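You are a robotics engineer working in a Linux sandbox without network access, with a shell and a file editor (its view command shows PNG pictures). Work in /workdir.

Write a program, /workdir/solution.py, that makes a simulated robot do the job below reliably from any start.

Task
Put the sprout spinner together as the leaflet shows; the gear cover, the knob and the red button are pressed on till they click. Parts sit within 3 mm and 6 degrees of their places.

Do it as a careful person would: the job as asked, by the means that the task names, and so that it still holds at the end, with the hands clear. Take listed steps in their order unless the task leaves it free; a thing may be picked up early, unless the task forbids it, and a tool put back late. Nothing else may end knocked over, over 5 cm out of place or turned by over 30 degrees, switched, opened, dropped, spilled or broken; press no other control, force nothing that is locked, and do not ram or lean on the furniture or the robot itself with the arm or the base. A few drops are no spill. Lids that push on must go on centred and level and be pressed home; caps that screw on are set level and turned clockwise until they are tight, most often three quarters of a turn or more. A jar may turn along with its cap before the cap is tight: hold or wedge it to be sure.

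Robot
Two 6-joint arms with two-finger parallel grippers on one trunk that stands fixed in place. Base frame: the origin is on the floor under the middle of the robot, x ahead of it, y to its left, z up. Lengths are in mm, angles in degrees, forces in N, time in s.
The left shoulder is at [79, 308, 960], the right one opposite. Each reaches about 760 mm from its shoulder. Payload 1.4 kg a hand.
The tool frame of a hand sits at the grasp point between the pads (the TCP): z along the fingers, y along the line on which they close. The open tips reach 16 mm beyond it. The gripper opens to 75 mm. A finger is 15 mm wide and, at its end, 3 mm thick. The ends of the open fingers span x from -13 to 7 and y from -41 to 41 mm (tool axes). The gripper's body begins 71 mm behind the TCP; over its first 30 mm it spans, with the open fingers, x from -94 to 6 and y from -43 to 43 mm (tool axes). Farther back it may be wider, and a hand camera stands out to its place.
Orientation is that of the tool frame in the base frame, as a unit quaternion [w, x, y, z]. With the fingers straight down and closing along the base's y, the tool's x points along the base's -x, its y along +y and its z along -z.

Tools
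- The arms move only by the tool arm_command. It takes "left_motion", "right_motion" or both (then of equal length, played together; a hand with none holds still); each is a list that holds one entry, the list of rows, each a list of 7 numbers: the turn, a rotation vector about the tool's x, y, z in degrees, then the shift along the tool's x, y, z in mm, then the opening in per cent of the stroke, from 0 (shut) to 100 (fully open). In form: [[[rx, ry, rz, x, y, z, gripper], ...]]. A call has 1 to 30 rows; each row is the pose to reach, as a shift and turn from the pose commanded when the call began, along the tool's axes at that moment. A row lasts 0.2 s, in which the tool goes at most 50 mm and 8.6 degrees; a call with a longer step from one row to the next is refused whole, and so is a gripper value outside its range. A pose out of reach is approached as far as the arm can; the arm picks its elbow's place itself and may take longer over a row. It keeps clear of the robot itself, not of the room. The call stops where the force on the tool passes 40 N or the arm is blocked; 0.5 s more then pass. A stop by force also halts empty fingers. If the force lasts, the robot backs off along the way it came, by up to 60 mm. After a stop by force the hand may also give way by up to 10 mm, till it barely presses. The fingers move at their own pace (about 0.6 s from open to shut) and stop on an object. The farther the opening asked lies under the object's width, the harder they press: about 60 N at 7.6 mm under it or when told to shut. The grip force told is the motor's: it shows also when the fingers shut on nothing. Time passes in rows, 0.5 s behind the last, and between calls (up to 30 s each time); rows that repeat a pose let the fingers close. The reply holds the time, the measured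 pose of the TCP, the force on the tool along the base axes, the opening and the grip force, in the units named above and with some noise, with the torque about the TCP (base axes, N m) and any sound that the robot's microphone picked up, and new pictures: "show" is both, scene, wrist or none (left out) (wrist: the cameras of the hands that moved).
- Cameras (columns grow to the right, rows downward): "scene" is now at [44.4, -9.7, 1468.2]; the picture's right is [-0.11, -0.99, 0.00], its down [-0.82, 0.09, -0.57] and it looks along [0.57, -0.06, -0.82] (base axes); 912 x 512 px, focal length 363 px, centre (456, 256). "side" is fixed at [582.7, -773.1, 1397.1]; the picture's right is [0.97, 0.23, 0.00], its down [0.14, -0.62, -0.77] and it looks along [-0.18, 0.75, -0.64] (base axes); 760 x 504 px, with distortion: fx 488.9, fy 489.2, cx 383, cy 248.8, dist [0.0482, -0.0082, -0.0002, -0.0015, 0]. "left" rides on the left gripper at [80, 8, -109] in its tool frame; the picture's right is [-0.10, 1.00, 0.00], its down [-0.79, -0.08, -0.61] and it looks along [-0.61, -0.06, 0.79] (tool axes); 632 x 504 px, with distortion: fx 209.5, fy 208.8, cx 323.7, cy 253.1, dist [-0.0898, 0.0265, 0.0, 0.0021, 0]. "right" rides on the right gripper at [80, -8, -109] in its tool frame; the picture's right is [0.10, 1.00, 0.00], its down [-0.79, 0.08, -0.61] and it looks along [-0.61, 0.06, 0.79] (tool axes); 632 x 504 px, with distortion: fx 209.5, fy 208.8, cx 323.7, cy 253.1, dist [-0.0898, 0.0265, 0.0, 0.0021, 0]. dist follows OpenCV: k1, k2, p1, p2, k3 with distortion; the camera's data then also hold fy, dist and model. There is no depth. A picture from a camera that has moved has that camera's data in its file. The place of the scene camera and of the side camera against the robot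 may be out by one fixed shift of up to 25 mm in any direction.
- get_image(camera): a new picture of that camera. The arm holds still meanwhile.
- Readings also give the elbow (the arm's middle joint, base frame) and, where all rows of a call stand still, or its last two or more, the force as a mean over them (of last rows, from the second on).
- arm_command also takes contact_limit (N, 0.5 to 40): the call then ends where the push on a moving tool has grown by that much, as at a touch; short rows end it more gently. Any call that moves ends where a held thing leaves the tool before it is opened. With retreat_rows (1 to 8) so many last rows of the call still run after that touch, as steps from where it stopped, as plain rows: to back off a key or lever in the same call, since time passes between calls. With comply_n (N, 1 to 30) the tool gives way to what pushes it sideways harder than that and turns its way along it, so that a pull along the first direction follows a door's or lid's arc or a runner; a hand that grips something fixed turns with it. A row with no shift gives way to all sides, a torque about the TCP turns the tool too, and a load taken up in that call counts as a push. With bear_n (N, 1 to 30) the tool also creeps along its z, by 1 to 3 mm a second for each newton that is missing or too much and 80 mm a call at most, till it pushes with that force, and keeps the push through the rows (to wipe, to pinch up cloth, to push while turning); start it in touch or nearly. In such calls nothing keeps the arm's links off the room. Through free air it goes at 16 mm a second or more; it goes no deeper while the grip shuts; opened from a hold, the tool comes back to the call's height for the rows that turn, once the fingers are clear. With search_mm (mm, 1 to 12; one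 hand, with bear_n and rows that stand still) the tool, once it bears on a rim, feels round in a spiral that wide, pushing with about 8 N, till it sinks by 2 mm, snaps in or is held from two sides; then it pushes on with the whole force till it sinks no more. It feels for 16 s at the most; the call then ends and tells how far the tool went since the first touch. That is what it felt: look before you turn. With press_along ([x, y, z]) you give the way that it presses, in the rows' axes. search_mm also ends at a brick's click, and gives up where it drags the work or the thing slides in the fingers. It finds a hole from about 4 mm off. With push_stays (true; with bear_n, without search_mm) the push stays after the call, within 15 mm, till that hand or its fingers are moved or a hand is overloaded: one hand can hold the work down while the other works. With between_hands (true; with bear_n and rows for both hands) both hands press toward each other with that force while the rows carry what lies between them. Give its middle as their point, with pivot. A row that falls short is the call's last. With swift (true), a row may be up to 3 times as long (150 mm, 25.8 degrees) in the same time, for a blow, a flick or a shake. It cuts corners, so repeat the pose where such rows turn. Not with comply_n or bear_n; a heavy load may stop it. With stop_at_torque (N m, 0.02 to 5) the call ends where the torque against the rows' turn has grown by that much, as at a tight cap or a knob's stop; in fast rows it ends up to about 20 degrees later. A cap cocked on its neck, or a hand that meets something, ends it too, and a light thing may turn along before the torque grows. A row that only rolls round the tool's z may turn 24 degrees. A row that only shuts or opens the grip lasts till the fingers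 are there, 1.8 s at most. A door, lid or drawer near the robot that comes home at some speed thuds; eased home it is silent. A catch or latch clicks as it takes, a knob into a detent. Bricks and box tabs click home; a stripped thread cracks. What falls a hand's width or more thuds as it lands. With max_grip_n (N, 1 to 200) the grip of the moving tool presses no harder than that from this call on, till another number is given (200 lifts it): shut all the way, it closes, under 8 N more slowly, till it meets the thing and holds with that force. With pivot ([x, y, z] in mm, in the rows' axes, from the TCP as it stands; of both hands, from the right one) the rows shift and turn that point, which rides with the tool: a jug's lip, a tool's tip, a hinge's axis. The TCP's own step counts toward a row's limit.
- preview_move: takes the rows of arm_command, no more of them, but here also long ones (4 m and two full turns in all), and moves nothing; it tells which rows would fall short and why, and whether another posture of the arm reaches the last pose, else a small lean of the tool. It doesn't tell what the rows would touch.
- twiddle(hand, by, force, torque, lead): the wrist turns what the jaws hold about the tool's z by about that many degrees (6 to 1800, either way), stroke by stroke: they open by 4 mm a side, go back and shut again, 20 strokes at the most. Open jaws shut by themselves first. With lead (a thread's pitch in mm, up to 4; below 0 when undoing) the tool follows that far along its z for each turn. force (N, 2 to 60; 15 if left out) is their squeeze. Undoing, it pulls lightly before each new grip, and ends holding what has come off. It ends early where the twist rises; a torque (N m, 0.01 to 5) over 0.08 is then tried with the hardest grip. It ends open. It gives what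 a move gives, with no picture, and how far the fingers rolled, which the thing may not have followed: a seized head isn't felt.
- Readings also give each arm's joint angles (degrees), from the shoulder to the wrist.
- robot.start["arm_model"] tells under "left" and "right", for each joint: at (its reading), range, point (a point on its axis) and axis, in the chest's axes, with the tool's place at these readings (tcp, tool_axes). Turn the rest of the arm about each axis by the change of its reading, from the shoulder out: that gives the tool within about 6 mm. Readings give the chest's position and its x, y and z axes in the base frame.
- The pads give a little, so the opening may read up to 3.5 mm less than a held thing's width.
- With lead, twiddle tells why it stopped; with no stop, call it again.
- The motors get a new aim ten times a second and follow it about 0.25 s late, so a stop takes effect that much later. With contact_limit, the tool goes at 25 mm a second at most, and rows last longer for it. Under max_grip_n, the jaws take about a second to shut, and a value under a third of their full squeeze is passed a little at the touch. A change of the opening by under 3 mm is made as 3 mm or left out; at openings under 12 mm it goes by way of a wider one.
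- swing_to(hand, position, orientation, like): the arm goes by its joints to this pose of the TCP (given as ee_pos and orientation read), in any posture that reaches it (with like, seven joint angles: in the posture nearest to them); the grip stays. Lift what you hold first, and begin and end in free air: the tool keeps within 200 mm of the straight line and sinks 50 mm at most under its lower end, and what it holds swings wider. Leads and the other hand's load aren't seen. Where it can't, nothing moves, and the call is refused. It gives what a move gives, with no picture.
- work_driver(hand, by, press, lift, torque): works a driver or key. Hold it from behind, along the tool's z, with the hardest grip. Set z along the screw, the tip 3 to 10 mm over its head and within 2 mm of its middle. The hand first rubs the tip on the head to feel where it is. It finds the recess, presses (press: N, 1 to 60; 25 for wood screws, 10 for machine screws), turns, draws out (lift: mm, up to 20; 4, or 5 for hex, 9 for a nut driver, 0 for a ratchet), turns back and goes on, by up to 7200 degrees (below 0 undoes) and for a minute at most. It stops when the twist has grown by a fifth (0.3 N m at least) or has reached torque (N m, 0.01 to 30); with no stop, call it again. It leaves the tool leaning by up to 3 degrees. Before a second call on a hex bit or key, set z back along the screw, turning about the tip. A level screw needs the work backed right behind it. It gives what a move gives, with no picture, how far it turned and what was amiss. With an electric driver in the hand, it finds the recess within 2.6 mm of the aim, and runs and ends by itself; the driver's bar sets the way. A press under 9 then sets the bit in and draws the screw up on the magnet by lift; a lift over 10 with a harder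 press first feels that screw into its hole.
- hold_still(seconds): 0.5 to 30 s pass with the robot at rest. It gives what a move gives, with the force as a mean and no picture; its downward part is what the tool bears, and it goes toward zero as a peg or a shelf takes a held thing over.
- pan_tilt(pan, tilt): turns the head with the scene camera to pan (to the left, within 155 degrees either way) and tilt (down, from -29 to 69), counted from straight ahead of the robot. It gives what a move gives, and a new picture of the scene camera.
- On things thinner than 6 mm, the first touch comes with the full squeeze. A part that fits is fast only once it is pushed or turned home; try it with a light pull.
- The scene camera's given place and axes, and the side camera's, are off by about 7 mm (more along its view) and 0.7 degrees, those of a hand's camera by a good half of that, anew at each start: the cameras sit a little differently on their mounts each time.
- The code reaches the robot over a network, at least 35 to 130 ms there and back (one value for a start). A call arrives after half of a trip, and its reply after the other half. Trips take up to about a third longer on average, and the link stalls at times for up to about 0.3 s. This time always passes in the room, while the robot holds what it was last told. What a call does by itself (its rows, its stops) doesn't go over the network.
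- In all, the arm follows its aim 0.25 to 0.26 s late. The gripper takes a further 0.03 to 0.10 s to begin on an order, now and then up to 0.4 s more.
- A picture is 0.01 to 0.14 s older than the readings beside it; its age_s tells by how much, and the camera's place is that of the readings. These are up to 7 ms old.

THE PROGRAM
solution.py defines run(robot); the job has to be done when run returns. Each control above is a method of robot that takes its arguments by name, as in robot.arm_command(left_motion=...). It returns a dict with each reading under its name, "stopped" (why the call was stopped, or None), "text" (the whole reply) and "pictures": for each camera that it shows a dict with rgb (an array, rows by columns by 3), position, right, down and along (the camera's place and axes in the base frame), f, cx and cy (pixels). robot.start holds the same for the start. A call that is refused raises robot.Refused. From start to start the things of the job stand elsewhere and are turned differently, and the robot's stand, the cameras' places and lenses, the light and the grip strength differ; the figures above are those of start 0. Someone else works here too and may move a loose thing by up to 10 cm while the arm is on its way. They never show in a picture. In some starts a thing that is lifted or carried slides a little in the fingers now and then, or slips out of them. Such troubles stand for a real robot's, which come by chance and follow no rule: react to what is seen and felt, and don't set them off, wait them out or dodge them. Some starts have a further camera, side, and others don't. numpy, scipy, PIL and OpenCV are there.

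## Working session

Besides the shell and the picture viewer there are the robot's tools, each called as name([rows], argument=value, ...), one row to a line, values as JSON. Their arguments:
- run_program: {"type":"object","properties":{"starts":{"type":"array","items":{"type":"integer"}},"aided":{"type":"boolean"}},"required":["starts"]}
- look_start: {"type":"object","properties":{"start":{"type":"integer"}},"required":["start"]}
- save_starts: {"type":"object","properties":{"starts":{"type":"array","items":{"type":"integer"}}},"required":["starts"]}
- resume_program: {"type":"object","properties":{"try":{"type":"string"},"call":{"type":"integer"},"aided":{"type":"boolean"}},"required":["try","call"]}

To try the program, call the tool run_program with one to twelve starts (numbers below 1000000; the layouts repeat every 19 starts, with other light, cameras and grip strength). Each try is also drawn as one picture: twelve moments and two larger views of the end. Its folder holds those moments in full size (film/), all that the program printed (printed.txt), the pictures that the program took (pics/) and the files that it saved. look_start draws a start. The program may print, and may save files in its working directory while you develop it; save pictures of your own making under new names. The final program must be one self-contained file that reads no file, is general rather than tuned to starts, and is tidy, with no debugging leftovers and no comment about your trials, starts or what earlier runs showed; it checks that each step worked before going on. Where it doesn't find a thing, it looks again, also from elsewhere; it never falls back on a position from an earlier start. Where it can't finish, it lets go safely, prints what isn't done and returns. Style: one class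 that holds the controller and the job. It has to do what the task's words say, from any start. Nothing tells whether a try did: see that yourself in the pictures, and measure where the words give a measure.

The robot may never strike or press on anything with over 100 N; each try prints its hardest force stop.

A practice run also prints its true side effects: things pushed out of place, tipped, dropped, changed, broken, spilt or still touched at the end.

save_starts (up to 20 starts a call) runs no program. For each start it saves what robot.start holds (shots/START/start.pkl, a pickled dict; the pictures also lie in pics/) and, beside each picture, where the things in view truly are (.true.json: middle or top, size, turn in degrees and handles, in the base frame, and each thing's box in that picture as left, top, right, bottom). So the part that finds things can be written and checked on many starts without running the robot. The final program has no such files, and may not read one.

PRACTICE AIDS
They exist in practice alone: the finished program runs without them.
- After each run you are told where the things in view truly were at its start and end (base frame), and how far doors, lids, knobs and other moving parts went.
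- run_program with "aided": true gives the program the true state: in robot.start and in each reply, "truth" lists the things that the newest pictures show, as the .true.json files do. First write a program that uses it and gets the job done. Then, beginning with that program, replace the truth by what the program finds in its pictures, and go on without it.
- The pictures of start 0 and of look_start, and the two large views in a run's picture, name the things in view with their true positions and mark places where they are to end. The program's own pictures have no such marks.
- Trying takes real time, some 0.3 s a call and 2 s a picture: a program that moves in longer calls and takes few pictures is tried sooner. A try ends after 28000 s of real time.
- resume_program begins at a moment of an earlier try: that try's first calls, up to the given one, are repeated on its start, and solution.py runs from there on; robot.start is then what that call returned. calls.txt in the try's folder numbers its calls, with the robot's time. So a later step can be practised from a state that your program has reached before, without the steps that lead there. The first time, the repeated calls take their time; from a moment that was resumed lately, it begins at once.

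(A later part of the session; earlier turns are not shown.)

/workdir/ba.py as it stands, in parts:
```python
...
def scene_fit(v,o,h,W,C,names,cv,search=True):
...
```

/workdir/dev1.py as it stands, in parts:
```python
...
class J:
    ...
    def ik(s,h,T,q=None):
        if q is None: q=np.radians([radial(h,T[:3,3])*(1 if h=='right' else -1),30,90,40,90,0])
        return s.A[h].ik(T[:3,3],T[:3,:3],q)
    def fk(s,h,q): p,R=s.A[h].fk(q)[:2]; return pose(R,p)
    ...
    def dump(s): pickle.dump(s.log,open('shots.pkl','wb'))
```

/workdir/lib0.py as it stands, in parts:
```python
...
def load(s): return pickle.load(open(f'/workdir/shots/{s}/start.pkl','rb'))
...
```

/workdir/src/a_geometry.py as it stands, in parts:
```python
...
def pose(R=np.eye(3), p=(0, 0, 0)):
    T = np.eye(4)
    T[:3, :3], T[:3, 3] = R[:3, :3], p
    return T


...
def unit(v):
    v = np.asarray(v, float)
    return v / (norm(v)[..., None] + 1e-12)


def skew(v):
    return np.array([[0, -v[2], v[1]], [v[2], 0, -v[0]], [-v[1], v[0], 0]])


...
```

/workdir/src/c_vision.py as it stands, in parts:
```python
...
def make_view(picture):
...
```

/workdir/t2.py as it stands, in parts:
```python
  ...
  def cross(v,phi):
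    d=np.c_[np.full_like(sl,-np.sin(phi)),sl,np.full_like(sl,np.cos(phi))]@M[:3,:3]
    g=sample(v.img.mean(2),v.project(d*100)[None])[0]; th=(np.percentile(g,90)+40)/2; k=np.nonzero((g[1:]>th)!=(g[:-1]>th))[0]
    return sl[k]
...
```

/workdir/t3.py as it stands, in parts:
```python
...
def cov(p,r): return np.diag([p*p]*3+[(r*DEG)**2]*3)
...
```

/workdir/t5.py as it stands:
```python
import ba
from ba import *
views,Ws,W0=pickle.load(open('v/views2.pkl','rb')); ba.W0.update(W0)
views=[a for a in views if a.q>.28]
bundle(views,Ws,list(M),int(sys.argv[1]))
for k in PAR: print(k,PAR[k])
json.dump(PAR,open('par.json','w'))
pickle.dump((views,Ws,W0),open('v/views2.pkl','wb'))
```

View /workdir/v/b.png

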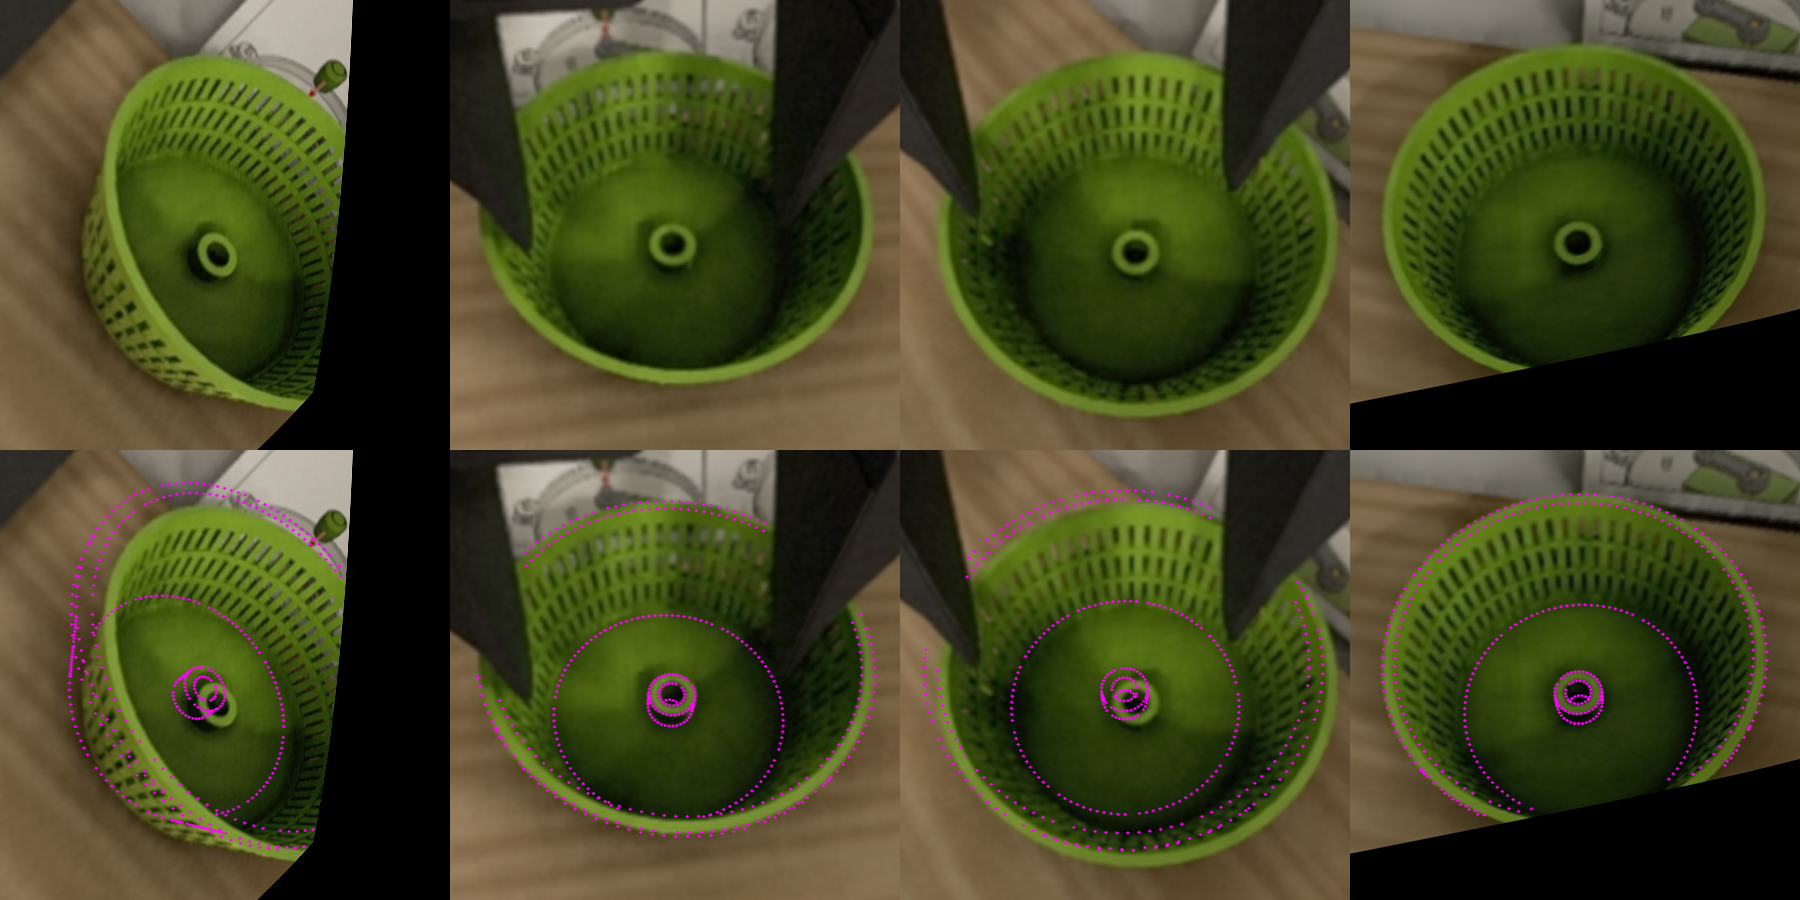

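View /workdir/v/a.png

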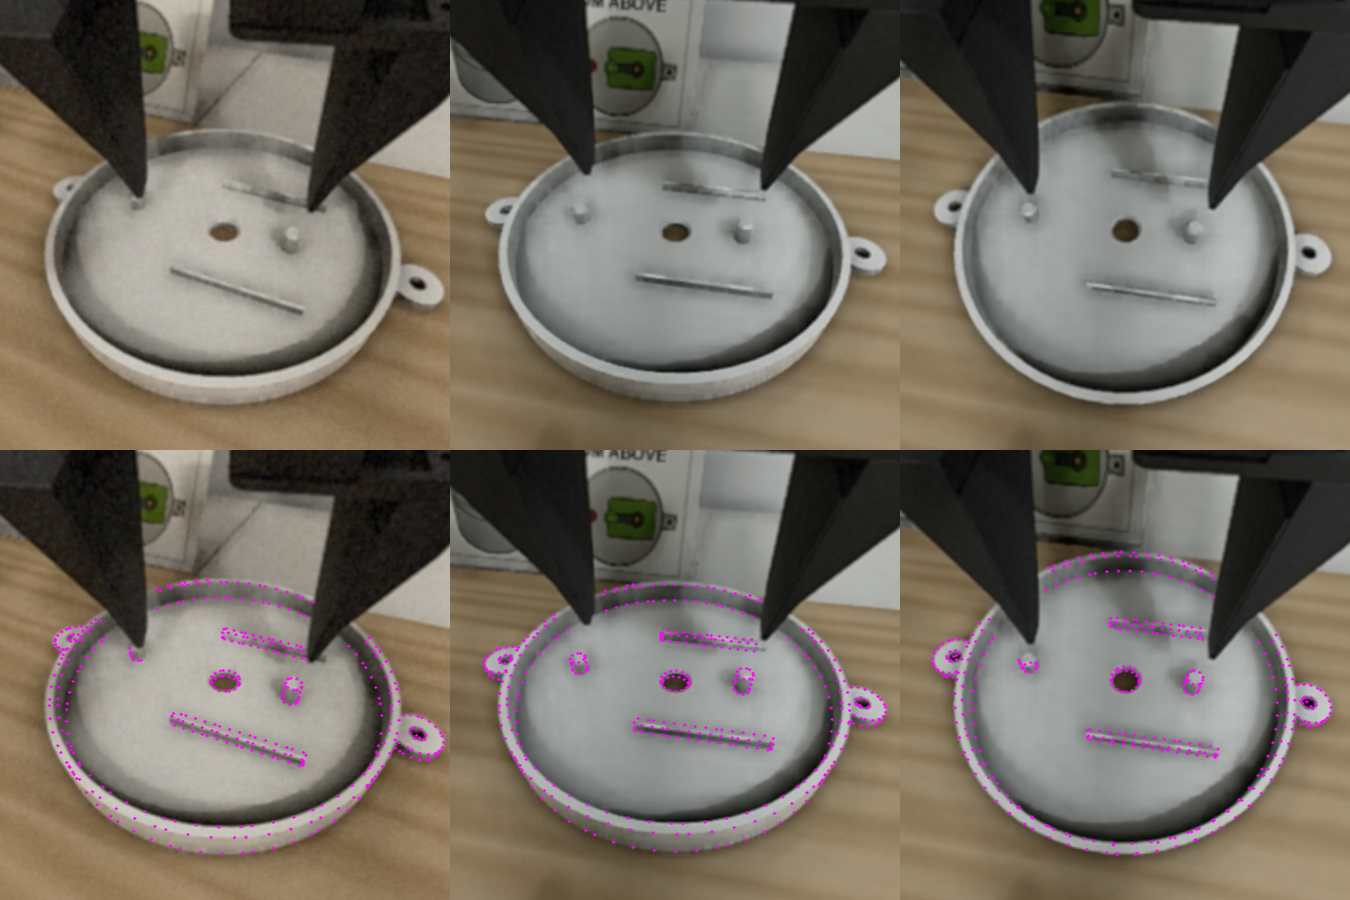

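```bash
cd /workdir; export OMP_NUM_THREADS=1; python3 - <<'E'
from ba import *
views,Ws,W0=pickle.load(open('v/views2.pkl','rb')); del Ws[118]['basket']; views=[a for a in views if not(a.s==118 and a.o['tag']=='spinner basket')]
pickle.dump((views,Ws,W0),open('v/views2.pkl','wb'))
E
python3 t5.py 4 | tail -13
cat > t7.py <<'E'
from ba import *
views,Ws,W0=pickle.load(open('v/views2.pkl','rb')); out=[]
for a in views:
    v=make_view(a.o['pictures'][a.h]); r=scene_fit(v,a.o,a.h,Ws[a.s],a.C,list(M),cov(3,1),False)
    if r is None: continue
    C,Cp,E,f=r; H=pose(q2R(a.o[a.h+'_orientation']),a.o[a.h+'_ee_pos'])
    # f.T = inv(C)@O ; nudge d of f.T (camera axes, about O) = nudge -d of the camera about O
    O=C@f.T; R=C[:3,:3]; B=np.zeros((6,6)); B[:3,:3]=B[3:,3:]=R
    out.append(dict(s=a.s,h=a.h,q=np.array(a.o[a.h+'_joint angles']),H=H,told=v.told,C=C,O=O[:3,3],info=B@f.told@B.T,qual=f.quality,t=a.o['t'],chest=a.o['chest position'],F=a.o[a.h+'_wrist_force']))
pickle.dump(out,open('v/poses.pkl','wb')); print(len(out))
E
python3 t7.py; python3 -c "
from lib0 import *
m=load(0)['arm_model']
for h in m: print(h,m[h])"
```

```text
0.38125109672546387
iter 3 rms 0.227 {'lid': 0.44, 'large': 0.17, 'crank': 0.47, 'knob': 0.42, 'board': 0.4, 'ring': 0.13, 'bowl': 0.32, 'small': 0.21, 'cover': 0.31, 'basket': 0.25, 'plate': 0.56, 'button': 0.45}
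lid {'R': 75, 't': 3.02, 'H': 15, 'fl': 4.04, 'ex': 86.38, 'er': 9.93, 'eh': 3.1, 'et': 4.53, 'ew': 7.34, 'hole': 7.0, 'gx': 31.65, 'gr': 3.64, 'gh': 13.98, 'bx': -47.09, 'br': 3.51, 'bh': 11.21, 'ry': 30.72, 'rw': 3.18, 'r0': -12.24, 'r1': 43.49, 'rh': 8.94}
bowl {'R': 64.06, 'fl': 3.69, 'sr': 13.84, 'sh': 7.26, 'pr': 4.94, 'ph': 18.51, 'ex': 86.92, 'e0': 74.36, 'e1': 97, 'ew': 11.92, 'z0': 72.62, 'z1': 75.86, 'er': 2.85, 'eh': 87}
basket {'R': 63.21, 'Ri': 59.05, 'H': 54, 'rz_': 49.21, 'rw': 61.55, 'rb': 48.72, 'fl': 4.31, 'tr': 9.19, 'ti': 4.97, 'th': 13.68}
plate {'R': 63, 'z0': 5.44, 'z1': 9.21, 'hr': 11.0, 'H': 19, 's': 8.86, 'sk': 58.62}
small {'root': 7.7, 'tip': 11.73, 'w0': 3.62, 'w1': 1.71, 'z0': 14.47, 'H': 21, 's': 7.94, 'ph': -0.12}
large {'root': 19.68, 'tip': 23.9, 'w0': 2.77, 'w1': 1.52, 't': 7.6, 'r': 6.86, 'z1': 19.57, 'H': 30, 's': 10.02, 'ph': 8.19}
cover {'x0': -40, 'x1': 40, 'w': 29, 'H': 15, 'hx': 10.26, 'hr': 7.9, 't': 2}
crank {'R': 11.93, 'H': 11.72, 's': 10.57, 'L': 43.83, 'r': 9.92, 'w': 6.7, 'z0': 5.92, 'pr': 3.82, 'ph': 23}
knob {'r0': 8.45, 'R': 11.48, 'z1': 21.06, 'r2': 7.69, 'H': 26}
button {'R': 9.81, 'z1': 12.22, 'r2': 8.77, 'H': 15}
board {'L': 400, 'W': 150, 'H': 16}
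ring {'R': 13.8, 'r': 5.64, 'H': 15.63}
0.39030909538269043
216
left {'at': [-22.39, 5.52, 0.0, 96.16, 78.38, 90.92, -22.29], 'range': [[-148.0, 173.0], [-88.0, 118.0], [0.0, 0.0], [2.0, 175.0], [-88.0, 88.0], [2.0, 178.0], [-118.0, 118.0]], 'point': [[60.0, 300.0, -40.9], [78.5, 307.6, 0.0], [78.5, 307.6, 0.0], [102.0, 317.3, 262.8], [335.1, 413.3, 271.9], [371.5, 428.3, 197.9], [334.7, 413.8, 162.6]], 'axis': [[0.0, 0.0, -1.0], [-0.381, 0.9246, 0.0], [0.0, 0.0, 0.0], [-0.381, 0.9246, 0.0], [-0.381, 0.9246, 0.0], [0.9246, 0.381, -0.0012], [0.0072, -0.0144, 0.9999]], 'slides': [False, False, False, False, False, False, False], 'tcp': [289.8, 415.6, 32.0], 'tool_axes': [[-1.0, -0.0018, 0.0072], [-0.0017, 0.9999, 0.0144], [-0.0072, 0.0144, -0.9999]]}
right {'at': [8.25, 2.8, 0.0, 98.61, 78.44, 89.66, 8.27], 'range': [[-148.0, 173.0], [-88.0, 118.0], [0.0, 0.0], [2.0, 175.0], [-88.0, 88.0], [2.0, 178.0], [-118.0, 118.0]], 'point': [[60.0, -300.0, -40.9], [79.8, -297.1, 0.0], [79.8, -297.1, 0.0], [92.6, -295.3, 263.7], [342.0, -259.1, 274.0], [381.3, -253.4, 200.1], [342.2, -258.9, 164.7]], 'axis': [[0.0, 0.0, 1.0], [-0.1435, 0.9897, 0.0], [0.0, 0.0, 0.0], [-0.1435, 0.9897, 0.0], [-0.1435, 0.9897, 0.0], [-0.9897, -0.1435, -0.0026], [0.0017, 0.0063, -1.0]], 'slides': [False, False, False, False, False, False, False], 'tcp': [298.5, -258.0, 33.6], 'tool_axes': [[-1.0, 0.0003, -0.0017], [0.0003, 1.0, 0.0063], [0.0017, 0.0063, -1.0]]}
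```

```bash
cd /workdir; export OMP_NUM_THREADS=1; cat > t8.py <<'E'
from lib0 import *; from models import *; from kin import Arm
np.set_printoptions(suppress=True,linewidth=220,precision=2)
D=pickle.load(open('v/poses.pkl','rb')); S0=load(0); A={h:Arm(S0['arm_model'][h]) for h in ('left','right')}
def torques(ax,pt,p):
    # point masses: upper link, forearm, wrist, hand
    ms=[((pt[1]+pt[2])/2,1.5,1),((pt[2]+pt[3])/2,1.0,2),(pt[3]*.3+pt[4]*.7,.45,3),(pt[5],.4,4),(pt[5]*.6+p*.4,.9,5)]
    return np.array([sum(ax[j]@np.cross((c-pt[j])/1000,[0,0,-9.81*m]) for c,m,k in ms if k>=j) for j in range(6)])
def fit(opts,verbose=False):
    col={}
    def cols(key,n,sig):
        if key not in col: col[key]=(sum(len(c[0]) for c in col.values())+np.arange(n),np.ones(n)*sig)
        return col[key][0]
    rows=[]; prev={}
    for d in D:
        q=np.radians(d['q'])[[0,1,3,4,5,6]]; p,R,ax,pt=A[d['h']].fk(q); O=d['O']; key=(d['s']%100,d['h'])
        Jq=np.vstack([np.cross(ax,O-pt).T,ax.T]); g=gap(d['C'],d['told']); y=np.r_[g[:3]+np.cross(g[3:],O-d['C'][:3,3]),g[3:]]
        tau=torques(ax,pt,p); Rt=d['H'][:3,:3]; c=d['told'][:3,3]
        B=[(cols(('dq',)+key,6,2*DEG),Jq),(cols(('mount',)+key,6,[5]*3+[.6*DEG]*3),np.block([[Rt,-skew(O-c)@Rt],[0*Rt,Rt]]))]
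        if 'sag' in opts: B.append((cols('sag',6,1*DEG),Jq*tau))
        if 'sagk' in opts: B.append((cols(('sag',)+key,6,np.array([.01,.1,.1,.4,.4,.4])*DEG),Jq*tau))
        if 'base' in opts: B.append((cols(('base',)+key,6,[3]*3+[.5*DEG]*3),np.block([[np.eye(3),-skew(O-pt[0])],[0*Rt,np.eye(3)]])))
        if 'gain' in opts: B.append((cols(('gain',)+key,6,.02),Jq*(q-np.radians([0,40,80,50,90,0]))))
        if 'sign' in opts: B.append((cols(('sign',)+key,6,.5*DEG),Jq*np.tanh(tau/.05)))
        if 'dir' in opts: B.append((cols(('dir',)+key,6,.3*DEG),Jq*np.tanh((q-prev.get(key,q))/.02)))
        if 'sin' in opts: B+=[(cols(('sin',)+key,6,1*DEG),Jq*np.sin(q)),(cols(('cos',)+key,6,1*DEG),Jq*np.cos(q))]
        if 'sin2' in opts: B+=[(cols(('sin2',)+key,6,.5*DEG),Jq*np.sin(2*q)),(cols(('cos2',)+key,6,.5*DEG),Jq*np.cos(2*q))]
        if 'len' in opts: B.append((cols(('len',)+key,3,2),np.vstack([unit([pt[2]-pt[1],pt[3]-pt[2],pt[4]-pt[3]]).T,np.zeros((3,3))])))
        prev[key]=q
        Cv=np.linalg.inv(d['info']/6+np.diag([1e-3]*3+[10]*3)); Cm=Cv+Jq@Jq.T*(.1*DEG)**2+np.diag([.1]*3+[0]*3)
        rows.append((B,y,np.linalg.inv(Cm),Cv,d,Jq))
    n=sum(len(c[0]) for c in col.values()); sig=np.concatenate([c[1] for c in col.values()]); w=np.ones(len(rows)); Js=[]
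    for B,*_ in rows:
        J=np.zeros((6,n))
        for c,b in B: J[:,c]=b
        Js.append(J)
    for it in range(8):
        H=np.diag(1/sig**2); g=np.zeros(n)
        for J,(B,y,W,*_),wi in zip(Js,rows,w): H=H+wi*J.T@W@J; g+=wi*J.T@W@y
        x=np.linalg.solve(H,g); r=np.array([y-J@x for J,(B,y,*_) in zip(Js,rows)]); m=np.array([a@row[2]@a for a,row in zip(r,rows)]); w=1/(1+m/12)
    ev=np.sum(18*np.log(1+m/12)*.67)+(x**2/sig**2).sum()+np.linalg.slogdet(H*np.outer(sig,sig))[1]
    good=np.array([np.sqrt(np.trace(row[3][:3,:3]))<1.5 for row in rows])
    print(opts,'ev',ev.round(0),'chi',np.median(m).round(2),'res',np.median(abs(r[good]),0)*1.48*np.r_[1,1,1,[57.3]*3],good.sum())
    if verbose:
        for k,(c,s) in col.items(): print(k,x[c]*np.where(s<.1,57.3,1))
    return r,rows,m
if __name__=='__main__':
  for o in ([],['sag'],['sag','sagk'],['sag','base'],['sag','gain'],['sag','sign'],['sag','dir'],['sag','sin'],['sag','sin2'],['sag','len']): fit(o)
  fit(['sag'],True)
E
python3 t8.py
```

```text
[] ev 3264.0 chi 17.24 res [2.04 2.41 1.63 0.35 0.35 0.15] 187
['sag'] ev 3261.0 chi 17.41 res [2.06 2.35 1.6  0.36 0.33 0.16] 187
['sag', 'sagk'] ev 3146.0 chi 14.44 res [1.69 2.41 1.11 0.31 0.37 0.15] 187
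['sag', 'base'] ev 1678.0 chi 3.01 res [0.65 0.89 0.55 0.12 0.23 0.13] 187
['sag', 'gain'] ev 2832.0 chi 11.46 res [1.24 1.34 0.88 0.29 0.37 0.24] 187
['sag', 'sign'] ev 3272.0 chi 16.28 res [2.05 2.44 1.71 0.34 0.32 0.16] 187
['sag', 'dir'] ev 3190.0 chi 14.44 res [1.69 1.92 1.28 0.33 0.33 0.16] 187
['sag', 'sin'] ev 2847.0 chi 10.85 res [1.23 1.3  0.91 0.29 0.37 0.23] 187
['sag', 'sin2'] ev 2865.0 chi 11.24 res [1.15 1.26 0.94 0.29 0.36 0.22] 187
['sag', 'len'] ev 2855.0 chi 10.36 res [1.16 2.64 0.98 0.27 0.28 0.16] 187
['sag'] ev 3261.0 chi 17.41 res [2.06 2.35 1.6  0.36 0.33 0.16] 187
('dq', 2, 'right') [-0.48 -1.32  2.3  -2.01 -0.76  0.78]
('mount', 2, 'right') [ 4.97  0.52 -3.42  0.1  -0.41  0.05]
sag [ 0.    0.05 -0.13  0.22  0.03  0.29]
('dq', 2, 'left') [ 0.48 -0.81  1.7  -1.61  1.01  1.7 ]
('mount', 2, 'left') [-2.47  0.62 -3.68  0.24 -0.36 -0.1 ]
('dq', 4, 'right') [ 0.17  1.5  -1.52  2.35  0.38 -1.09]
('mount', 4, 'right') [-11.13  -0.06   5.09   0.07  -0.07  -0.07]
('dq', 4, 'left') [-2.    1.72 -1.41  2.74 -2.    2.35]
('mount', 4, 'left') [ 1.96 -1.25 -9.58  0.92  0.52 -0.1 ]
('dq', 7, 'right') [ 0.37  1.38 -1.22  1.69  0.7  -3.91]
('mount', 7, 'right') [-8.09 -0.33  3.54  0.12  0.36 -0.33]
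('dq', 7, 'left') [ 1.35  1.   -0.93  1.28  3.82 -4.43]
('mount', 7, 'left') [ 3.29 -1.2  -9.45 -0.18 -0.34  0.54]
('dq', 18, 'left') [-0.24  3.22 -4.81  6.08 -1.24  2.98]
('mount', 18, 'left') [  1.37   3.06 -10.19   0.05  -0.16  -0.37]
('dq', 18, 'right') [ 0.01  0.74 -1.02  2.19  0.25 -0.39]
('mount', 18, 'right') [-1.26 -1.97 -7.8  -0.21  0.36  0.04]
```

```bash
cd /workdir; export OMP_NUM_THREADS=1; python3 - <<'E'
from t8 import *
for o in ([],['sag'],['sag','sagk'],['gain'],['sign'],['dir'],['sin'],['sin2'],['len'],['sag','gain'],['sag','sign'],['sag','dir'],['sag','sin'],['sag','sin2'],['sag','len']): fit(['base']+o)
fit(['base','sag','sign'],True)
E
```

```text
['base'] ev 1713.0 chi 3.36 res [0.65 0.9  0.57 0.15 0.24 0.14] 187
['base', 'sag'] ev 1678.0 chi 3.01 res [0.65 0.89 0.55 0.12 0.23 0.13] 187
['base', 'sag', 'sagk'] ev 1713.0 chi 2.94 res [0.64 0.92 0.56 0.13 0.2  0.13] 187
['base', 'gain'] ev 1827.0 chi 3.03 res [0.63 0.87 0.57 0.13 0.2  0.13] 187
['base', 'sign'] ev 1728.0 chi 3.16 res [0.68 0.91 0.57 0.12 0.22 0.13] 187
['base', 'dir'] ev 1814.0 chi 2.7 res [0.69 0.74 0.63 0.14 0.25 0.13] 187
['base', 'sin'] ev 1842.0 chi 2.78 res [0.55 0.84 0.61 0.13 0.19 0.13] 187
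['base', 'sin2'] ev 1855.0 chi 2.67 res [0.56 0.78 0.61 0.14 0.21 0.14] 187
['base', 'len'] ev 1732.0 chi 3.21 res [0.66 0.91 0.59 0.14 0.24 0.14] 187
['base', 'sag', 'gain'] ev 1809.0 chi 2.72 res [0.67 0.9  0.57 0.13 0.19 0.14] 187
['base', 'sag', 'sign'] ev 1722.0 chi 2.78 res [0.64 0.88 0.54 0.12 0.22 0.13] 187
['base', 'sag', 'dir'] ev 1791.0 chi 2.48 res [0.66 0.75 0.56 0.13 0.22 0.13] 187
['base', 'sag', 'sin'] ev 1828.0 chi 2.68 res [0.59 0.83 0.57 0.13 0.21 0.13] 187
['base', 'sag', 'sin2'] ev 1844.0 chi 2.59 res [0.6  0.81 0.56 0.13 0.21 0.13] 187
['base', 'sag', 'len'] ev 1702.0 chi 2.96 res [0.68 0.92 0.56 0.12 0.24 0.13] 187
['base', 'sag', 'sign'] ev 1722.0 chi 2.78 res [0.64 0.88 0.54 0.12 0.22 0.13] 187
('dq', 2, 'right') [-0.2   0.5   0.26 -1.99 -0.74  0.99]
('mount', 2, 'right') [ 4.12  0.81 -1.76  0.14 -0.19  0.06]
sag [ 0.    0.04  0.    0.17  0.41 -0.03]
('base', 2, 'right') [-5.37 -2.61  2.18  0.13 -0.84 -0.01]
('sign', 2, 'right') [ 0.    0.03  0.02  0.14  0.02 -0.17]
('dq', 2, 'left') [ 0.24  0.45  0.37 -1.6   1.    1.47]
('mount', 2, 'left') [-2.71  1.09 -1.43  0.39 -0.26 -0.17]
('base', 2, 'left') [-2.95 -1.51  0.94 -0.1  -0.98 -0.01]
('sign', 2, 'left') [0.   0.03 0.02 0.1  0.   0.15]
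('dq', 4, 'right') [ 0.16 -0.13  0.78  1.77  0.3  -1.05]
('mount', 4, 'right') [-7.15 -1.34  5.4  -0.02 -0.43 -0.04]
('base', 4, 'right') [13.8   1.37 -0.37 -0.21 -0.42  0.01]
('sign', 4, 'right') [ 0.   -0.01  0.05  0.07  0.    0.06]
('dq', 4, 'left') [-0.92  0.6   0.15  2.81 -2.47  3.23]
('mount', 4, 'left') [ 5.62 -0.31 -5.16  0.45  0.14 -0.25]
('base', 4, 'left') [13.2   4.97 -2.01  0.07 -1.12  0.06]
('sign', 4, 'left') [ 0.    0.04  0.01  0.23 -0.   -0.04]
('dq', 7, 'right') [ 0.38 -0.01  0.39  1.34  0.79 -3.86]
('mount', 7, 'right') [-5.45 -1.58  3.16 -0.05  0.12 -0.3 ]
('base', 7, 'right') [10.7   2.6  -1.27 -0.03 -0.22  0.02]
('sign', 7, 'right') [ 0.   -0.    0.02  0.06 -0.04  0.02]
('dq', 7, 'left') [ 1.03  0.35  0.31  0.74  3.9  -4.77]
('mount', 7, 'left') [ 6.23 -0.19 -8.22 -0.12 -0.28  0.46]
('base', 7, 'left') [ 7.24 -5.82 -0.85 -0.32 -0.79 -0.06]
('sign', 7, 'left') [ 0.    0.02  0.02  0.07 -0.06 -0.1 ]
('dq', 18, 'left') [-0.51  0.44 -0.63  4.48 -1.63  2.66]
('mount', 18, 'left') [ 3.32  0.83 -8.36 -0.24  0.01 -0.26]
('base', 18, 'left') [16.93  1.57 -2.21  0.2  -0.44  0.03]
('sign', 18, 'left') [ 0.    0.03 -0.04  0.16  0.34 -0.08]
('dq', 18, 'right') [ 0.01 -0.    0.51  1.75 -0.28 -0.32]
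('mount', 18, 'right') [ 2.52 -2.45 -4.49 -0.09 -0.39  0.04]
('base', 18, 'right') [10.58  1.06  3.15 -0.42 -0.23  0.  ]
('sign', 18, 'right') [ 0.   -0.    0.03  0.1  -0.08  0.01]
```

```bash
cd /workdir; export OMP_NUM_THREADS=1
cat solution.py; cat > t9.py <<'E'
from lib0 import *; from models import *; from kin import Arm
np.set_printoptions(suppress=True,linewidth=220,precision=2)
S0=load(0); A={h:Arm(S0['arm_model'][h]) for h in ('left','right')}
for s in (2,7):
  S=pickle.load(open(f'runs/006_start{s}/shots.pkl','rb')); prev={}
  for o in S:
    if 'cmd' not in o: continue
    h=o['hand']; q=np.radians(o[h+'_joint angles'])[[0,1,3,4,5,6]]; qc,e=A[h].ik(o['cmd'][:3,3],o['cmd'][:3,:3],q); p,R,ax,pt=A[h].fk(q)
    tau=np.cross(ax,(p-pt)/1000)@o[h+'_wrist_force']+ax@o[h+'_torque']
    if h=='right' and s==2 or s==7 and o['tag']=='step': print(s,h,o['tag'],'move',np.degrees(q-prev.get(h,q)).round(1),'err',np.degrees(qc-q),'tau',tau)
    prev[h]=q
E
python3 t9.py | head -90
```

```text
import sys; sys.path.insert(0,'/workdir')
from dev1 import *
def run(robot):
    j=J(robot); rs=np.random.RandomState(1); t0=time.time()
    T={t['name']:t for t in robot.start['truth']}; b=np.array(T['spinner bowl']['centre'])
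    j.go('right',j.auto('right',[330,-400,1000],10)); j.go('left',j.auto('left',[330,400,1000],10))
    j.pic('scene','scene')
    for h,sg in (('left',1),('right',-1)):
        for g in (0,30,60,100): j.go(h,j.auto(h,[520,300*sg,1100],80),hold=5,g=g,show='wrist',tag='self')
    # left camera looks at the right hand
    j.go('right',pose(ori(0,20),[450,-120,1000]))
    j.go('left',pose(ori(-80,50),[430,-20,1010]),show='wrist',tag='other')
    for R in (ori(-45,20),ori(45,20),ori(80,10),ori(-80,10)):
        j.go('right',pose(R,[430,-140,1000])); j.pic('left','other')
    j.go('left',j.auto('left',[330,400,1000],10))
    for h,sg in (('right',-1),('left',1)):
        n=0
        while n<22:
            p=[rs.uniform(b[0]-220,b[0]+30),b[1]+sg*rs.uniform(-20,400),rs.uniform(885,940)]
            try: Tt=j.auto(h,p,rs.uniform(-10,30),rs.uniform(-50,50))
            except Exception: continue
            if Tt[2,2]>-.75: continue
            j.go(h,Tt,show='wrist',tag='cal'); n+=1
        j.go(h,j.auto(h,[330,400*sg,1000],10))
    print('wall',time.time()-t0)
    h='right'; T0=j.auto(h,[470,0,900],20); j.go(h,T0)
    for ax in range(3):
        for d in list(np.arange(0,6.1,.75))+list(np.arange(6,-6.1,-.75))+[0]:
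            Tt=T0.copy(); Tt[ax,3]+=d; j.send(h,[Tt],tag='step')
    for i in range(4): j.send(h,[T0]*10,tag='rest')
    j.dump(); print('wall',time.time()-t0)
2 right  move [0. 0. 0. 0. 0. 0.] err [ 0.27 -0.17  0.06  0.01 -0.3   0.1 ] tau [ 0.01 -0.07 -0.35 -0.23  0.03  0.02]
2 right self move [ 20.5 -12.2  25.2 -83.   -0.3   0. ] err [ 0.09 -0.33  0.22  0.01 -0.    0.1 ] tau [ 0.21 -0.31 -0.53 -0.26 -0.09  0.03]
2 right self move [0.  0.  0.  0.4 0.  0. ] err [ 0.09 -0.33  0.22 -0.39 -0.    0.1 ] tau [-0.52  0.03 -0.08 -0.06  0.17 -0.04]
2 right self move [ 0.   0.   0.  -0.1  0.   0. ] err [ 0.09 -0.33  0.22 -0.29 -0.    0.1 ] tau [-0.21  0.4   0.27  0.12  0.06 -0.02]
2 right self move [ 0.  -0.1  0.   0.   0.   0. ] err [ 0.09 -0.23  0.21 -0.29 -0.    0.1 ] tau [-0.28  0.54  0.1   0.01  0.08 -0.05]
2 right  move [ 25.5  36.1 -55.2  80.5   8.2  24.1] err [ 0.27  0.33 -0.7   0.5   0.33  0.31] tau [-0.    0.18  0.64  0.62  0.01 -0.09]
2 right  move [-0.1 -0.2  0.  11.6 10.5 45. ] err [ 0.18 -0.3  -0.17  0.43  0.11  0.33] tau [-0.39  0.88  1.27  0.73  0.1  -0.11]
2 right  move [ -2.6  -6.3   9.8 -14.9 -26.  -90.1] err [-0.17 -0.23 -0.26  0.2  -0.21 -0.13] tau [ 0.01 -0.06 -0.24 -0.17  0.    0.  ]
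2 right  move [  2.2  10.  -16.4  18.6  -0.7 -33.1] err [ 0.16  0.36 -0.31  0.26 -0.17 -0.33] tau [-0.08  0.08 -0.15 -0.22  0.03 -0.01]
2 right  move [ -2.8  -1.2   1.8   7.5  16.6 146.3] err [-0.71  1.24 -1.83 -3.6   1.2   9.46] tau [ 0.72 -0.95 -0.2   0.16 -0.03 -0.6 ]
2 right cal move [-27.   -4.   34.8 -38.5  -8.5 -54.7] err [-0.49 -0.18 -1.04  5.22  0.96 -5.41] tau [ 0.1  -0.28 -0.66 -0.43 -0.07  0.08]
2 right cal move [ 42.   -0.4  -4.2   1.4   1.5 -37.8] err [ 1.61 -3.98  4.39  3.5  -1.91 -3.16] tau [ 0.18  0.34  0.34  0.09 -0.12  0.07]
2 right cal move [-32.1 -13.   21.  -17.6  18.4  54.3] err [-0.74 -1.93  0.22  3.91 -0.78 -5.51] tau [-0.1   0.06 -0.12 -0.11  0.04 -0.02]
2 right cal move [  6.4  39.  -68.2  44.8 -20.8 -23.1] err [ 1.13 -1.81  4.55  1.94 -0.11 -3.67] tau [-0.3   0.15  0.62  0.73  0.17 -0.06]
2 right cal move [-27.5 -14.8  30.6 -30.8 -10.3 -63.3] err [ 0.87  1.77 -4.74  7.35  0.7  -4.41] tau [-0.18 -0.08 -0.34 -0.3   0.1  -0.05]
2 right cal move [ 41.3  25.9 -45.7  14.6  -1.4  -2.1] err [ 1.65 -6.97 14.8  -2.87 -1.89 -2.59] tau [-0.32  0.84  1.74  2.06  0.08  0.18]
2 right cal move [ -1.2 -55.9  79.7 -15.5  10.4  21.1] err [-0.45 -2.66  0.6   6.42 -1.37 -4.66] tau [-0.1  -0.05 -0.54 -0.42  0.01 -0.04]
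2 right cal move [-19.4  21.4 -25.2  22.7   3.9  -2.3] err [ 0.04  0.43 -1.3   5.2   1.37 -4.63] tau [-0.14  0.2   0.41  0.22  0.01  0.02]
2 right cal move [ -6.9  15.6 -22.3 -16.8  11.5  58.9] err [ 0.9   0.46 -0.07  2.88  0.33 -3.94] tau [-0.54 -0.38 -0.36 -0.16  0.18 -0.07]
2 right cal move [-15.8 -15.3  27.4   2.7 -14.6  -4.9] err [ 0.14  1.32 -3.77  6.22  1.85 -4.74] tau [-0.16 -0.34 -0.74 -0.47  0.04  0.08]
2 right cal move [ 20.1 -19.8  28.8  -8.5   0.4 -31.2] err [-1.01 -1.23 -1.2   6.53  0.9  -6.29] tau [ 0.09 -0.16 -0.49 -0.35 -0.08  0.01]
2 right cal move [ 10.4  -7.7   8.9 -14.   -1.8 -19.9] err [-1.26 -2.41 -0.75  7.79 -1.62 -6.22] tau [-0.21  0.15 -0.11 -0.2   0.12 -0.04]
2 right cal move [  7.6   9.5 -19.1  17.8   7.4  59.1] err [-0.11 -1.89  0.58  5.51 -0.72 -4.76] tau [ 0.14  0.29  1.03  0.68 -0.04 -0.09]
2 right cal move [-18.4   0.    4.8 -27.3  -6.7 -49.2] err [-0.82 -0.37 -1.46  6.36 -2.33 -5.55] tau [ 0.15 -0.08  0.03  0.05 -0.06  0.07]
2 right cal move [ 23.3  44.6 -70.1  30.8   7.5  14.9] err [ 1.84 -4.91 11.09 -1.94 -1.52 -1.99] tau [-0.32  0.28  0.81  0.9   0.07 -0.09]
2 right cal move [-43.5 -55.2  83.9 -25.8 -13.1 -27.3] err [-1.83  0.93 -4.49  8.15 -0.33 -7.11] tau [ 0.14 -0.13 -0.55 -0.37 -0.07  0.04]
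2 right cal move [ 20.1  48.6 -79.8  41.7  10.4  40.6] err [ 1.14  1.24 -0.99  3.91  0.59 -3.25] tau [-0.36  0.73  0.8   0.52  0.12 -0.09]
2 right cal move [ 10.5  -2.5   2.9  -8.   -4.9 -33.6] err [ 1.16 -0.92  1.96  3.4  -1.25 -3.4 ] tau [-0.16 -0.78 -1.13 -0.88  0.07 -0.06]
2 right cal move [-32.7 -42.6  71.9 -25.2   3.   23.1] err [-1.22  0.74 -4.91  7.33  1.12 -5.91] tau [ 0.08 -0.2  -0.62 -0.38 -0.03  0.02]
2 right cal move [  6.3  23.3 -30.9  28.5  -1.9 -19.4] err [ 0.07  1.97 -4.45  6.45  2.5  -4.8 ] tau [ 0.07  0.3   0.81  0.53 -0.04  0.04]
2 right cal move [ 29.6  -7.2   3.1  -8.3  -0.9 -27.9] err [ 0.07 -1.19  0.43  5.08 -0.53 -4.81] tau [-0.04 -0.06 -0.23 -0.18 -0.    0.  ]
2 right cal move [ 17.1  36.6 -63.2  16.8 -10.6 -14. ] err [ 1.88 -7.62 15.32 -2.67 -2.13 -2.7 ] tau [-0.32 -1.02 -1.41 -1.38  0.09 -0.16]
2 right  move [-51.7 -55.7  72.6 -13.1  11.1  52.4] err [-0.93  3.33 -6.84  7.01  1.4  -5.8 ] tau [-0.01 -0.33 -0.73 -0.41 -0.03  0.04]
2 right  move [ 53.5  52.6 -57.3  -6.2   3.6  -3.8] err [ 2.09 -5.61 10.92 -0.91 -2.2  -2.  ] tau [-0.25  1.54  2.7   2.46  0.08 -0.02]
2 right step move [0. 0. 0. 0. 0. 0.] err [ 2.09 -5.61 10.92 -0.91 -2.2  -2.  ] tau [-0.38  0.27  0.66  0.68  0.09 -0.03]
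2 right step move [0. 0. 0. 0. 0. 0.] err [ 2.04 -5.41 10.57 -0.76 -2.22 -2.05] tau [ 0.24  0.68  0.87  0.67 -0.12  0.05]
2 right step move [ 0.   0.4 -0.7  0.2  0.  -0.1] err [ 1.99 -5.62 10.92 -0.8  -2.23 -2.  ] tau [ 0.58  0.17 -0.01 -0.12 -0.21  0.05]
2 right step move [ 0.   0.1 -0.1  0.1  0.   0. ] err [ 1.94 -5.51 10.66 -0.75 -2.25 -2.05] tau [ 0.27  0.37  0.7   0.65 -0.1   0.04]
2 right step move [-0.1  0.4 -0.9  0.3  0.   0. ] err [ 1.98 -5.71 11.2  -0.89 -2.27 -2.09] tau [ 0.04  0.41  0.69  0.62 -0.01 -0.01]
2 right step move [0. 0. 0. 0. 0. 0.] err [ 1.93 -5.51 10.83 -0.73 -2.29 -2.14] tau [-0.02  0.17  0.5   0.52  0.01  0.03]
2 right step move [ 0.   0.2 -0.4  0.2  0.   0. ] err [ 1.88 -5.5  10.86 -0.76 -2.3  -2.19] tau [ 0.01  0.72  1.34  1.28  0.01 -0.02]
2 right step move [-0.1  0.4 -0.7  0.4  0.  -0.1] err [ 1.93 -5.69 11.19 -1.   -2.32 -2.14] tau [ 0.31  0.34  0.71  0.71 -0.12  0.01]
2 right step move [0. 0. 0. 0. 0. 0.] err [ 1.88 -5.48 10.82 -0.83 -2.34 -2.18] tau [ 0.28  0.46  0.66  0.56 -0.08  0.04]
2 right step move [0. 0. 0. 0. 0. 0.] err [ 1.88 -5.48 10.82 -0.83 -2.34 -2.18] tau [-0.06  0.46  0.85  0.83  0.01 -0.01]
2 right step move [0. 0. 0. 0. 0. 0.] err [ 1.93 -5.69 11.19 -1.   -2.32 -2.14] tau [-0.15  0.34  0.63  0.61  0.06 -0.03]
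2 right step move [0.1 0.  0.  0.  0.  0. ] err [ 1.88 -5.9  11.56 -1.16 -2.3  -2.09] tau [ 0.23  0.26  0.26  0.15 -0.04  0.01]
2 right step move [ 0.  -0.2  0.9 -0.4  0.   0. ] err [ 1.93 -5.91 11.03 -0.93 -2.29 -2.04] tau [-0.17 -0.47 -0.75 -0.67  0.04 -0.02]
2 right step move [0. 0. 0. 0. 0. 0.] err [ 1.98 -6.11 11.4  -1.09 -2.27 -1.99] tau [-0.32 -0.2  -0.45 -0.46  0.09 -0.  ]
2 right step move [-0.1  0.   0.   0.1  0.   0. ] err [ 2.14 -6.31 11.76 -1.35 -2.25 -1.95] tau [-0.64 -1.07 -1.85 -1.7   0.18  0.03]
2 right step move [ 0.1 -0.3  1.  -0.3  0.   0. ] err [ 2.09 -6.22 11.12 -1.2  -2.23 -1.9 ] tau [ 0.33 -0.54 -0.82 -0.69 -0.11  0.02]
2 right step move [ 0.1  0.   0.  -0.1  0.   0. ] err [ 2.04 -6.41 11.47 -1.26 -2.22 -1.85] tau [-0.12 -0.17 -0.57 -0.61 -0.01  0.  ]
2 right step move [ 0.  -0.3  0.8 -0.5  0.   0. ] err [ 2.09 -6.31 11.02 -0.91 -2.2  -1.8 ] tau [ 0.12 -0.17 -0.39 -0.38 -0.04  0.  ]
2 right step move [ 0.  -0.3  0.4 -0.1  0.   0. ] err [ 2.14 -6.21 10.97 -0.96 -2.18 -1.75] tau [-0.47 -0.77 -0.98 -0.75  0.15 -0.06]
2 right step move [ 0.1 -0.3  0.6 -0.4  0.1  0. ] err [ 2.09 -6.1  10.71 -0.71 -2.26 -1.7 ] tau [-0.14 -0.93 -2.18 -2.16 -0.   -0.02]
2 right step move [0.  0.1 0.  0.1 0.  0. ] err [ 2.14 -6.4  11.06 -0.96 -2.24 -1.66] tau [ 0.39 -0.23 -0.72 -0.76 -0.13  0.04]
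2 right step move [ 0.  -0.6  1.1 -0.5  0.   0. ] err [ 2.2  -5.99 10.3  -0.61 -2.23 -1.61] tau [-0.06 -0.62 -0.9  -0.73  0.01 -0.01]
2 right step move [0.  0.  0.1 0.  0.  0. ] err [ 2.25 -6.18 10.53 -0.75 -2.21 -1.56] tau [ 0.14 -0.63 -0.8  -0.59 -0.07 -0.  ]
2 right step move [ 0.1 -0.8  1.1 -0.4  0.   0.1] err [ 2.2  -5.57  9.77 -0.5  -2.19 -1.61] tau [-0.23 -1.52 -2.73 -2.43  0.06 -0.03]
2 right step move [0.  0.1 0.  0.  0.  0. ] err [ 2.25 -5.86 10.1  -0.64 -2.17 -1.56] tau [-0.07  0.   -0.51 -0.63  0.03 -0.03]
2 right step move [ 0.1 -0.5  0.7 -0.3  0.   0.1] err [ 2.21 -5.55  9.72 -0.48 -2.16 -1.61] tau [-0.21  0.18 -0.31 -0.5   0.05 -0.03]
2 right step move [-0.2  0.9 -3.   1.1  0.  -0.1] err [ 1.99 -4.91 10.02 -0.41 -2.3  -1.9 ] tau [-0.43  1.77  3.05  2.73  0.1  -0.03]
2 right step move [ 0.   0.1 -0.1  0.   0.   0. ] err [ 1.99 -5.01 10.12 -0.41 -2.3  -1.9 ] tau [ 0.03  0.32  0.54  0.47 -0.02 -0.01]
2 right step move [ 0.   0.4 -0.7  0.3  0.   0. ] err [ 2.06 -5.27 10.56 -0.6  -2.27 -1.83] tau [ 0.2   0.69  0.84  0.62 -0.07  0.03]
2 right step move [0.1 0.2 0.  0.  0.  0.1] err [ 2.03 -5.32 10.31 -0.48 -2.25 -1.87] tau [-0.05  0.35  0.66  0.62 -0.01 -0.02]
2 right step move [ 0.   0.4 -0.9  0.5  0.   0. ] err [ 2.1  -5.58 10.94 -0.87 -2.23 -1.8 ] tau [ 0.13  0.48  0.78  0.68 -0.06  0.  ]
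2 right step move [ 0.1  0.1 -0.3  0.1  0.1  0. ] err [ 2.07 -5.53 10.98 -0.86 -2.3  -1.74] tau [-0.14 -1.44 -1.96 -1.59  0.05 -0.09]
2 right step move [ 0.   0.2 -0.1  0.   0.   0. ] err [ 2.14 -5.58 10.82 -0.74 -2.28 -1.67] tau [ 0.32  0.26  0.86  0.94 -0.11 -0.02]
2 right step move [ 0.1  0.3 -0.7  0.4  0.   0.1] err [ 2.11 -5.73 11.25 -1.02 -2.25 -1.71] tau [-0.17  2.02  3.05  2.65  0.01 -0.13]
2 right step move [ 0.   0.   0.   0.   0.  -0.1] err [ 2.18 -5.58 10.98 -0.9  -2.23 -1.54] tau [-0.31 -0.36  0.04  0.28  0.1  -0.03]
2 right step move [ 0.   0.3 -0.4  0.1  0.   0. ] err [ 2.25 -5.73 11.11 -0.88 -2.21 -1.48] tau [ 0.01  0.15  0.39  0.42 -0.05 -0.02]
2 right step move [0. 0. 0. 0. 0. 0.] err [ 2.25 -5.73 11.11 -0.88 -2.21 -1.48] tau [-0.73  0.61  0.69  0.5   0.18 -0.06]
2 right step move [ 0.  -0.1  0.1  0.   0.   0. ] err [ 2.18 -5.78 11.28 -1.   -2.23 -1.54] tau [-0.35 -0.3  -0.61 -0.59  0.1  -0.02]
2 right step move [0.  0.1 0.  0.  0.  0. ] err [ 2.11 -6.03 11.55 -1.12 -2.25 -1.61] tau [ 0.02 -0.58 -0.38 -0.11 -0.03 -0.03]
2 right step move [-0.2 -0.2  0.3 -0.1 -0.1  0. ] err [ 2.24 -5.98 11.52 -1.14 -2.18 -1.67] tau [-0.12 -0.88 -2.2  -2.28  0.02  0.03]
2 right step move [ 0.1  0.1  0.5 -0.1  0.1  0. ] err [ 2.07 -6.23 11.28 -1.16 -2.3  -1.74] tau [ 0.39 -0.45 -0.8  -0.74 -0.09  0.  ]
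2 right step move [-0.1 -0.3  0.9 -0.5 -0.1  0. ] err [ 2.1  -6.08 10.64 -0.77 -2.23 -1.8 ] tau [-0.42 -0.46 -1.13 -1.15  0.13 -0.02]
2 right step move [0.  0.  0.  0.  0.1 0. ] err [ 2.03 -6.22 10.91 -0.88 -2.35 -1.87] tau [-0.21 -0.12 -0.49 -0.55  0.01  0.01]
2 right step move [0. 0. 0. 0. 0. 0.] err [ 1.96 -6.37 11.16 -1.   -2.37 -1.93] tau [ 0.43 -0.07 -0.45 -0.54 -0.12  0.05]
2 right step move [-0.1 -0.3  0.3 -0.1  0.   0. ] err [ 1.99 -6.21 11.12 -1.01 -2.4  -2.  ] tau [ 0.57 -0.12 -0.52 -0.58 -0.21  0.09]
2 right step move [ 0.  -0.3  0.8 -0.4  0.   0. ] err [ 1.92 -6.06 10.58 -0.72 -2.42 -2.07] tau [ 0.13 -0.1  -0.4  -0.44 -0.03  0.05]
2 right step move [-0.1  0.   0.   0.  -0.1 -0.1] err [ 1.95 -6.2  10.83 -0.83 -2.35 -2.03] tau [ 0.41 -0.38 -0.52 -0.41 -0.14  0.05]
2 right step move [ 0.  -0.2  0.3 -0.1  0.   0. ] err [ 1.88 -6.14 10.78 -0.84 -2.37 -2.1 ] tau [ 0.56 -0.88 -2.23 -2.26 -0.18  0.11]
2 right step move [-0.1 -0.4  0.8 -0.3  0.   0. ] err [ 1.91 -5.88 10.23 -0.65 -2.39 -2.17] tau [ 0.02  1.32  1.9   1.54 -0.01  0.04]
2 right step move [-0.1 -0.1  0.2 -0.1  0.  -0.1] err [ 1.94 -5.92 10.28 -0.65 -2.42 -2.13] tau [-0.04 -0.96 -1.17 -0.85  0.05 -0.03]
2 right step move [0. 0. 0. 0. 0. 0.] err [ 1.86 -6.06 10.52 -0.76 -2.44 -2.2 ] tau [ 0.08 -0.36 -0.74 -0.69 -0.04  0.02]
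2 right step move [ 0.  -0.4  0.6 -0.3  0.   0. ] err [ 1.79 -5.8  10.16 -0.57 -2.47 -2.27] tau [-0.26 -0.63 -1.13 -1.    0.08  0.  ]
2 right step move [-0.2  0.   0.   0.   0.  -0.2] err [ 1.92 -5.94 10.41 -0.67 -2.49 -2.13] tau [ 0.29 -0.11 -0.58 -0.65 -0.09  0.05]
2 right step move [ 0.3  0.3 -1.6  0.8  0.1  0.1] err [ 2.19 -5.11 10.02 -0.61 -2.4  -1.7 ] tau [-0.46  0.54  1.01  0.93  0.12 -0.07]
2 right step move [ 0.   0.   0.  -0.1  0.   0. ] err [ 2.19 -5.11 10.02 -0.51 -2.4  -1.7 ] tau [-0.62 -0.09  0.27  0.41  0.2  -0.06]
2 right step move [ 0.   0.1 -0.5  0.3  0.   0. ] err [ 2.19 -5.21 10.34 -0.64 -2.4  -1.7 ] tau [-0.66 -0.56 -1.05 -0.98  0.19 -0.11]Traceback (most recent call last):
  File "/workdir/t9.py", line 10, in <module>
    if h=='right' and s==2 or s==7 and o['tag']=='step': print(s,h,o['tag'],'move',np.degrees(q-prev.get(h,q)).round(1),'err',np.degrees(qc-q),'tau',tau)
                                                         ~~~~~^^^^^^^^^^^^^^^^^^^^^^^^^^^^^^^^^^^^^^^^^^^^^^^^^^^^^^^^^^^^^^^^^^^^^^^^^^^^^^^^^^^^^^^^^^^
BrokenPipeError: [Errno 32] Broken pipe
```

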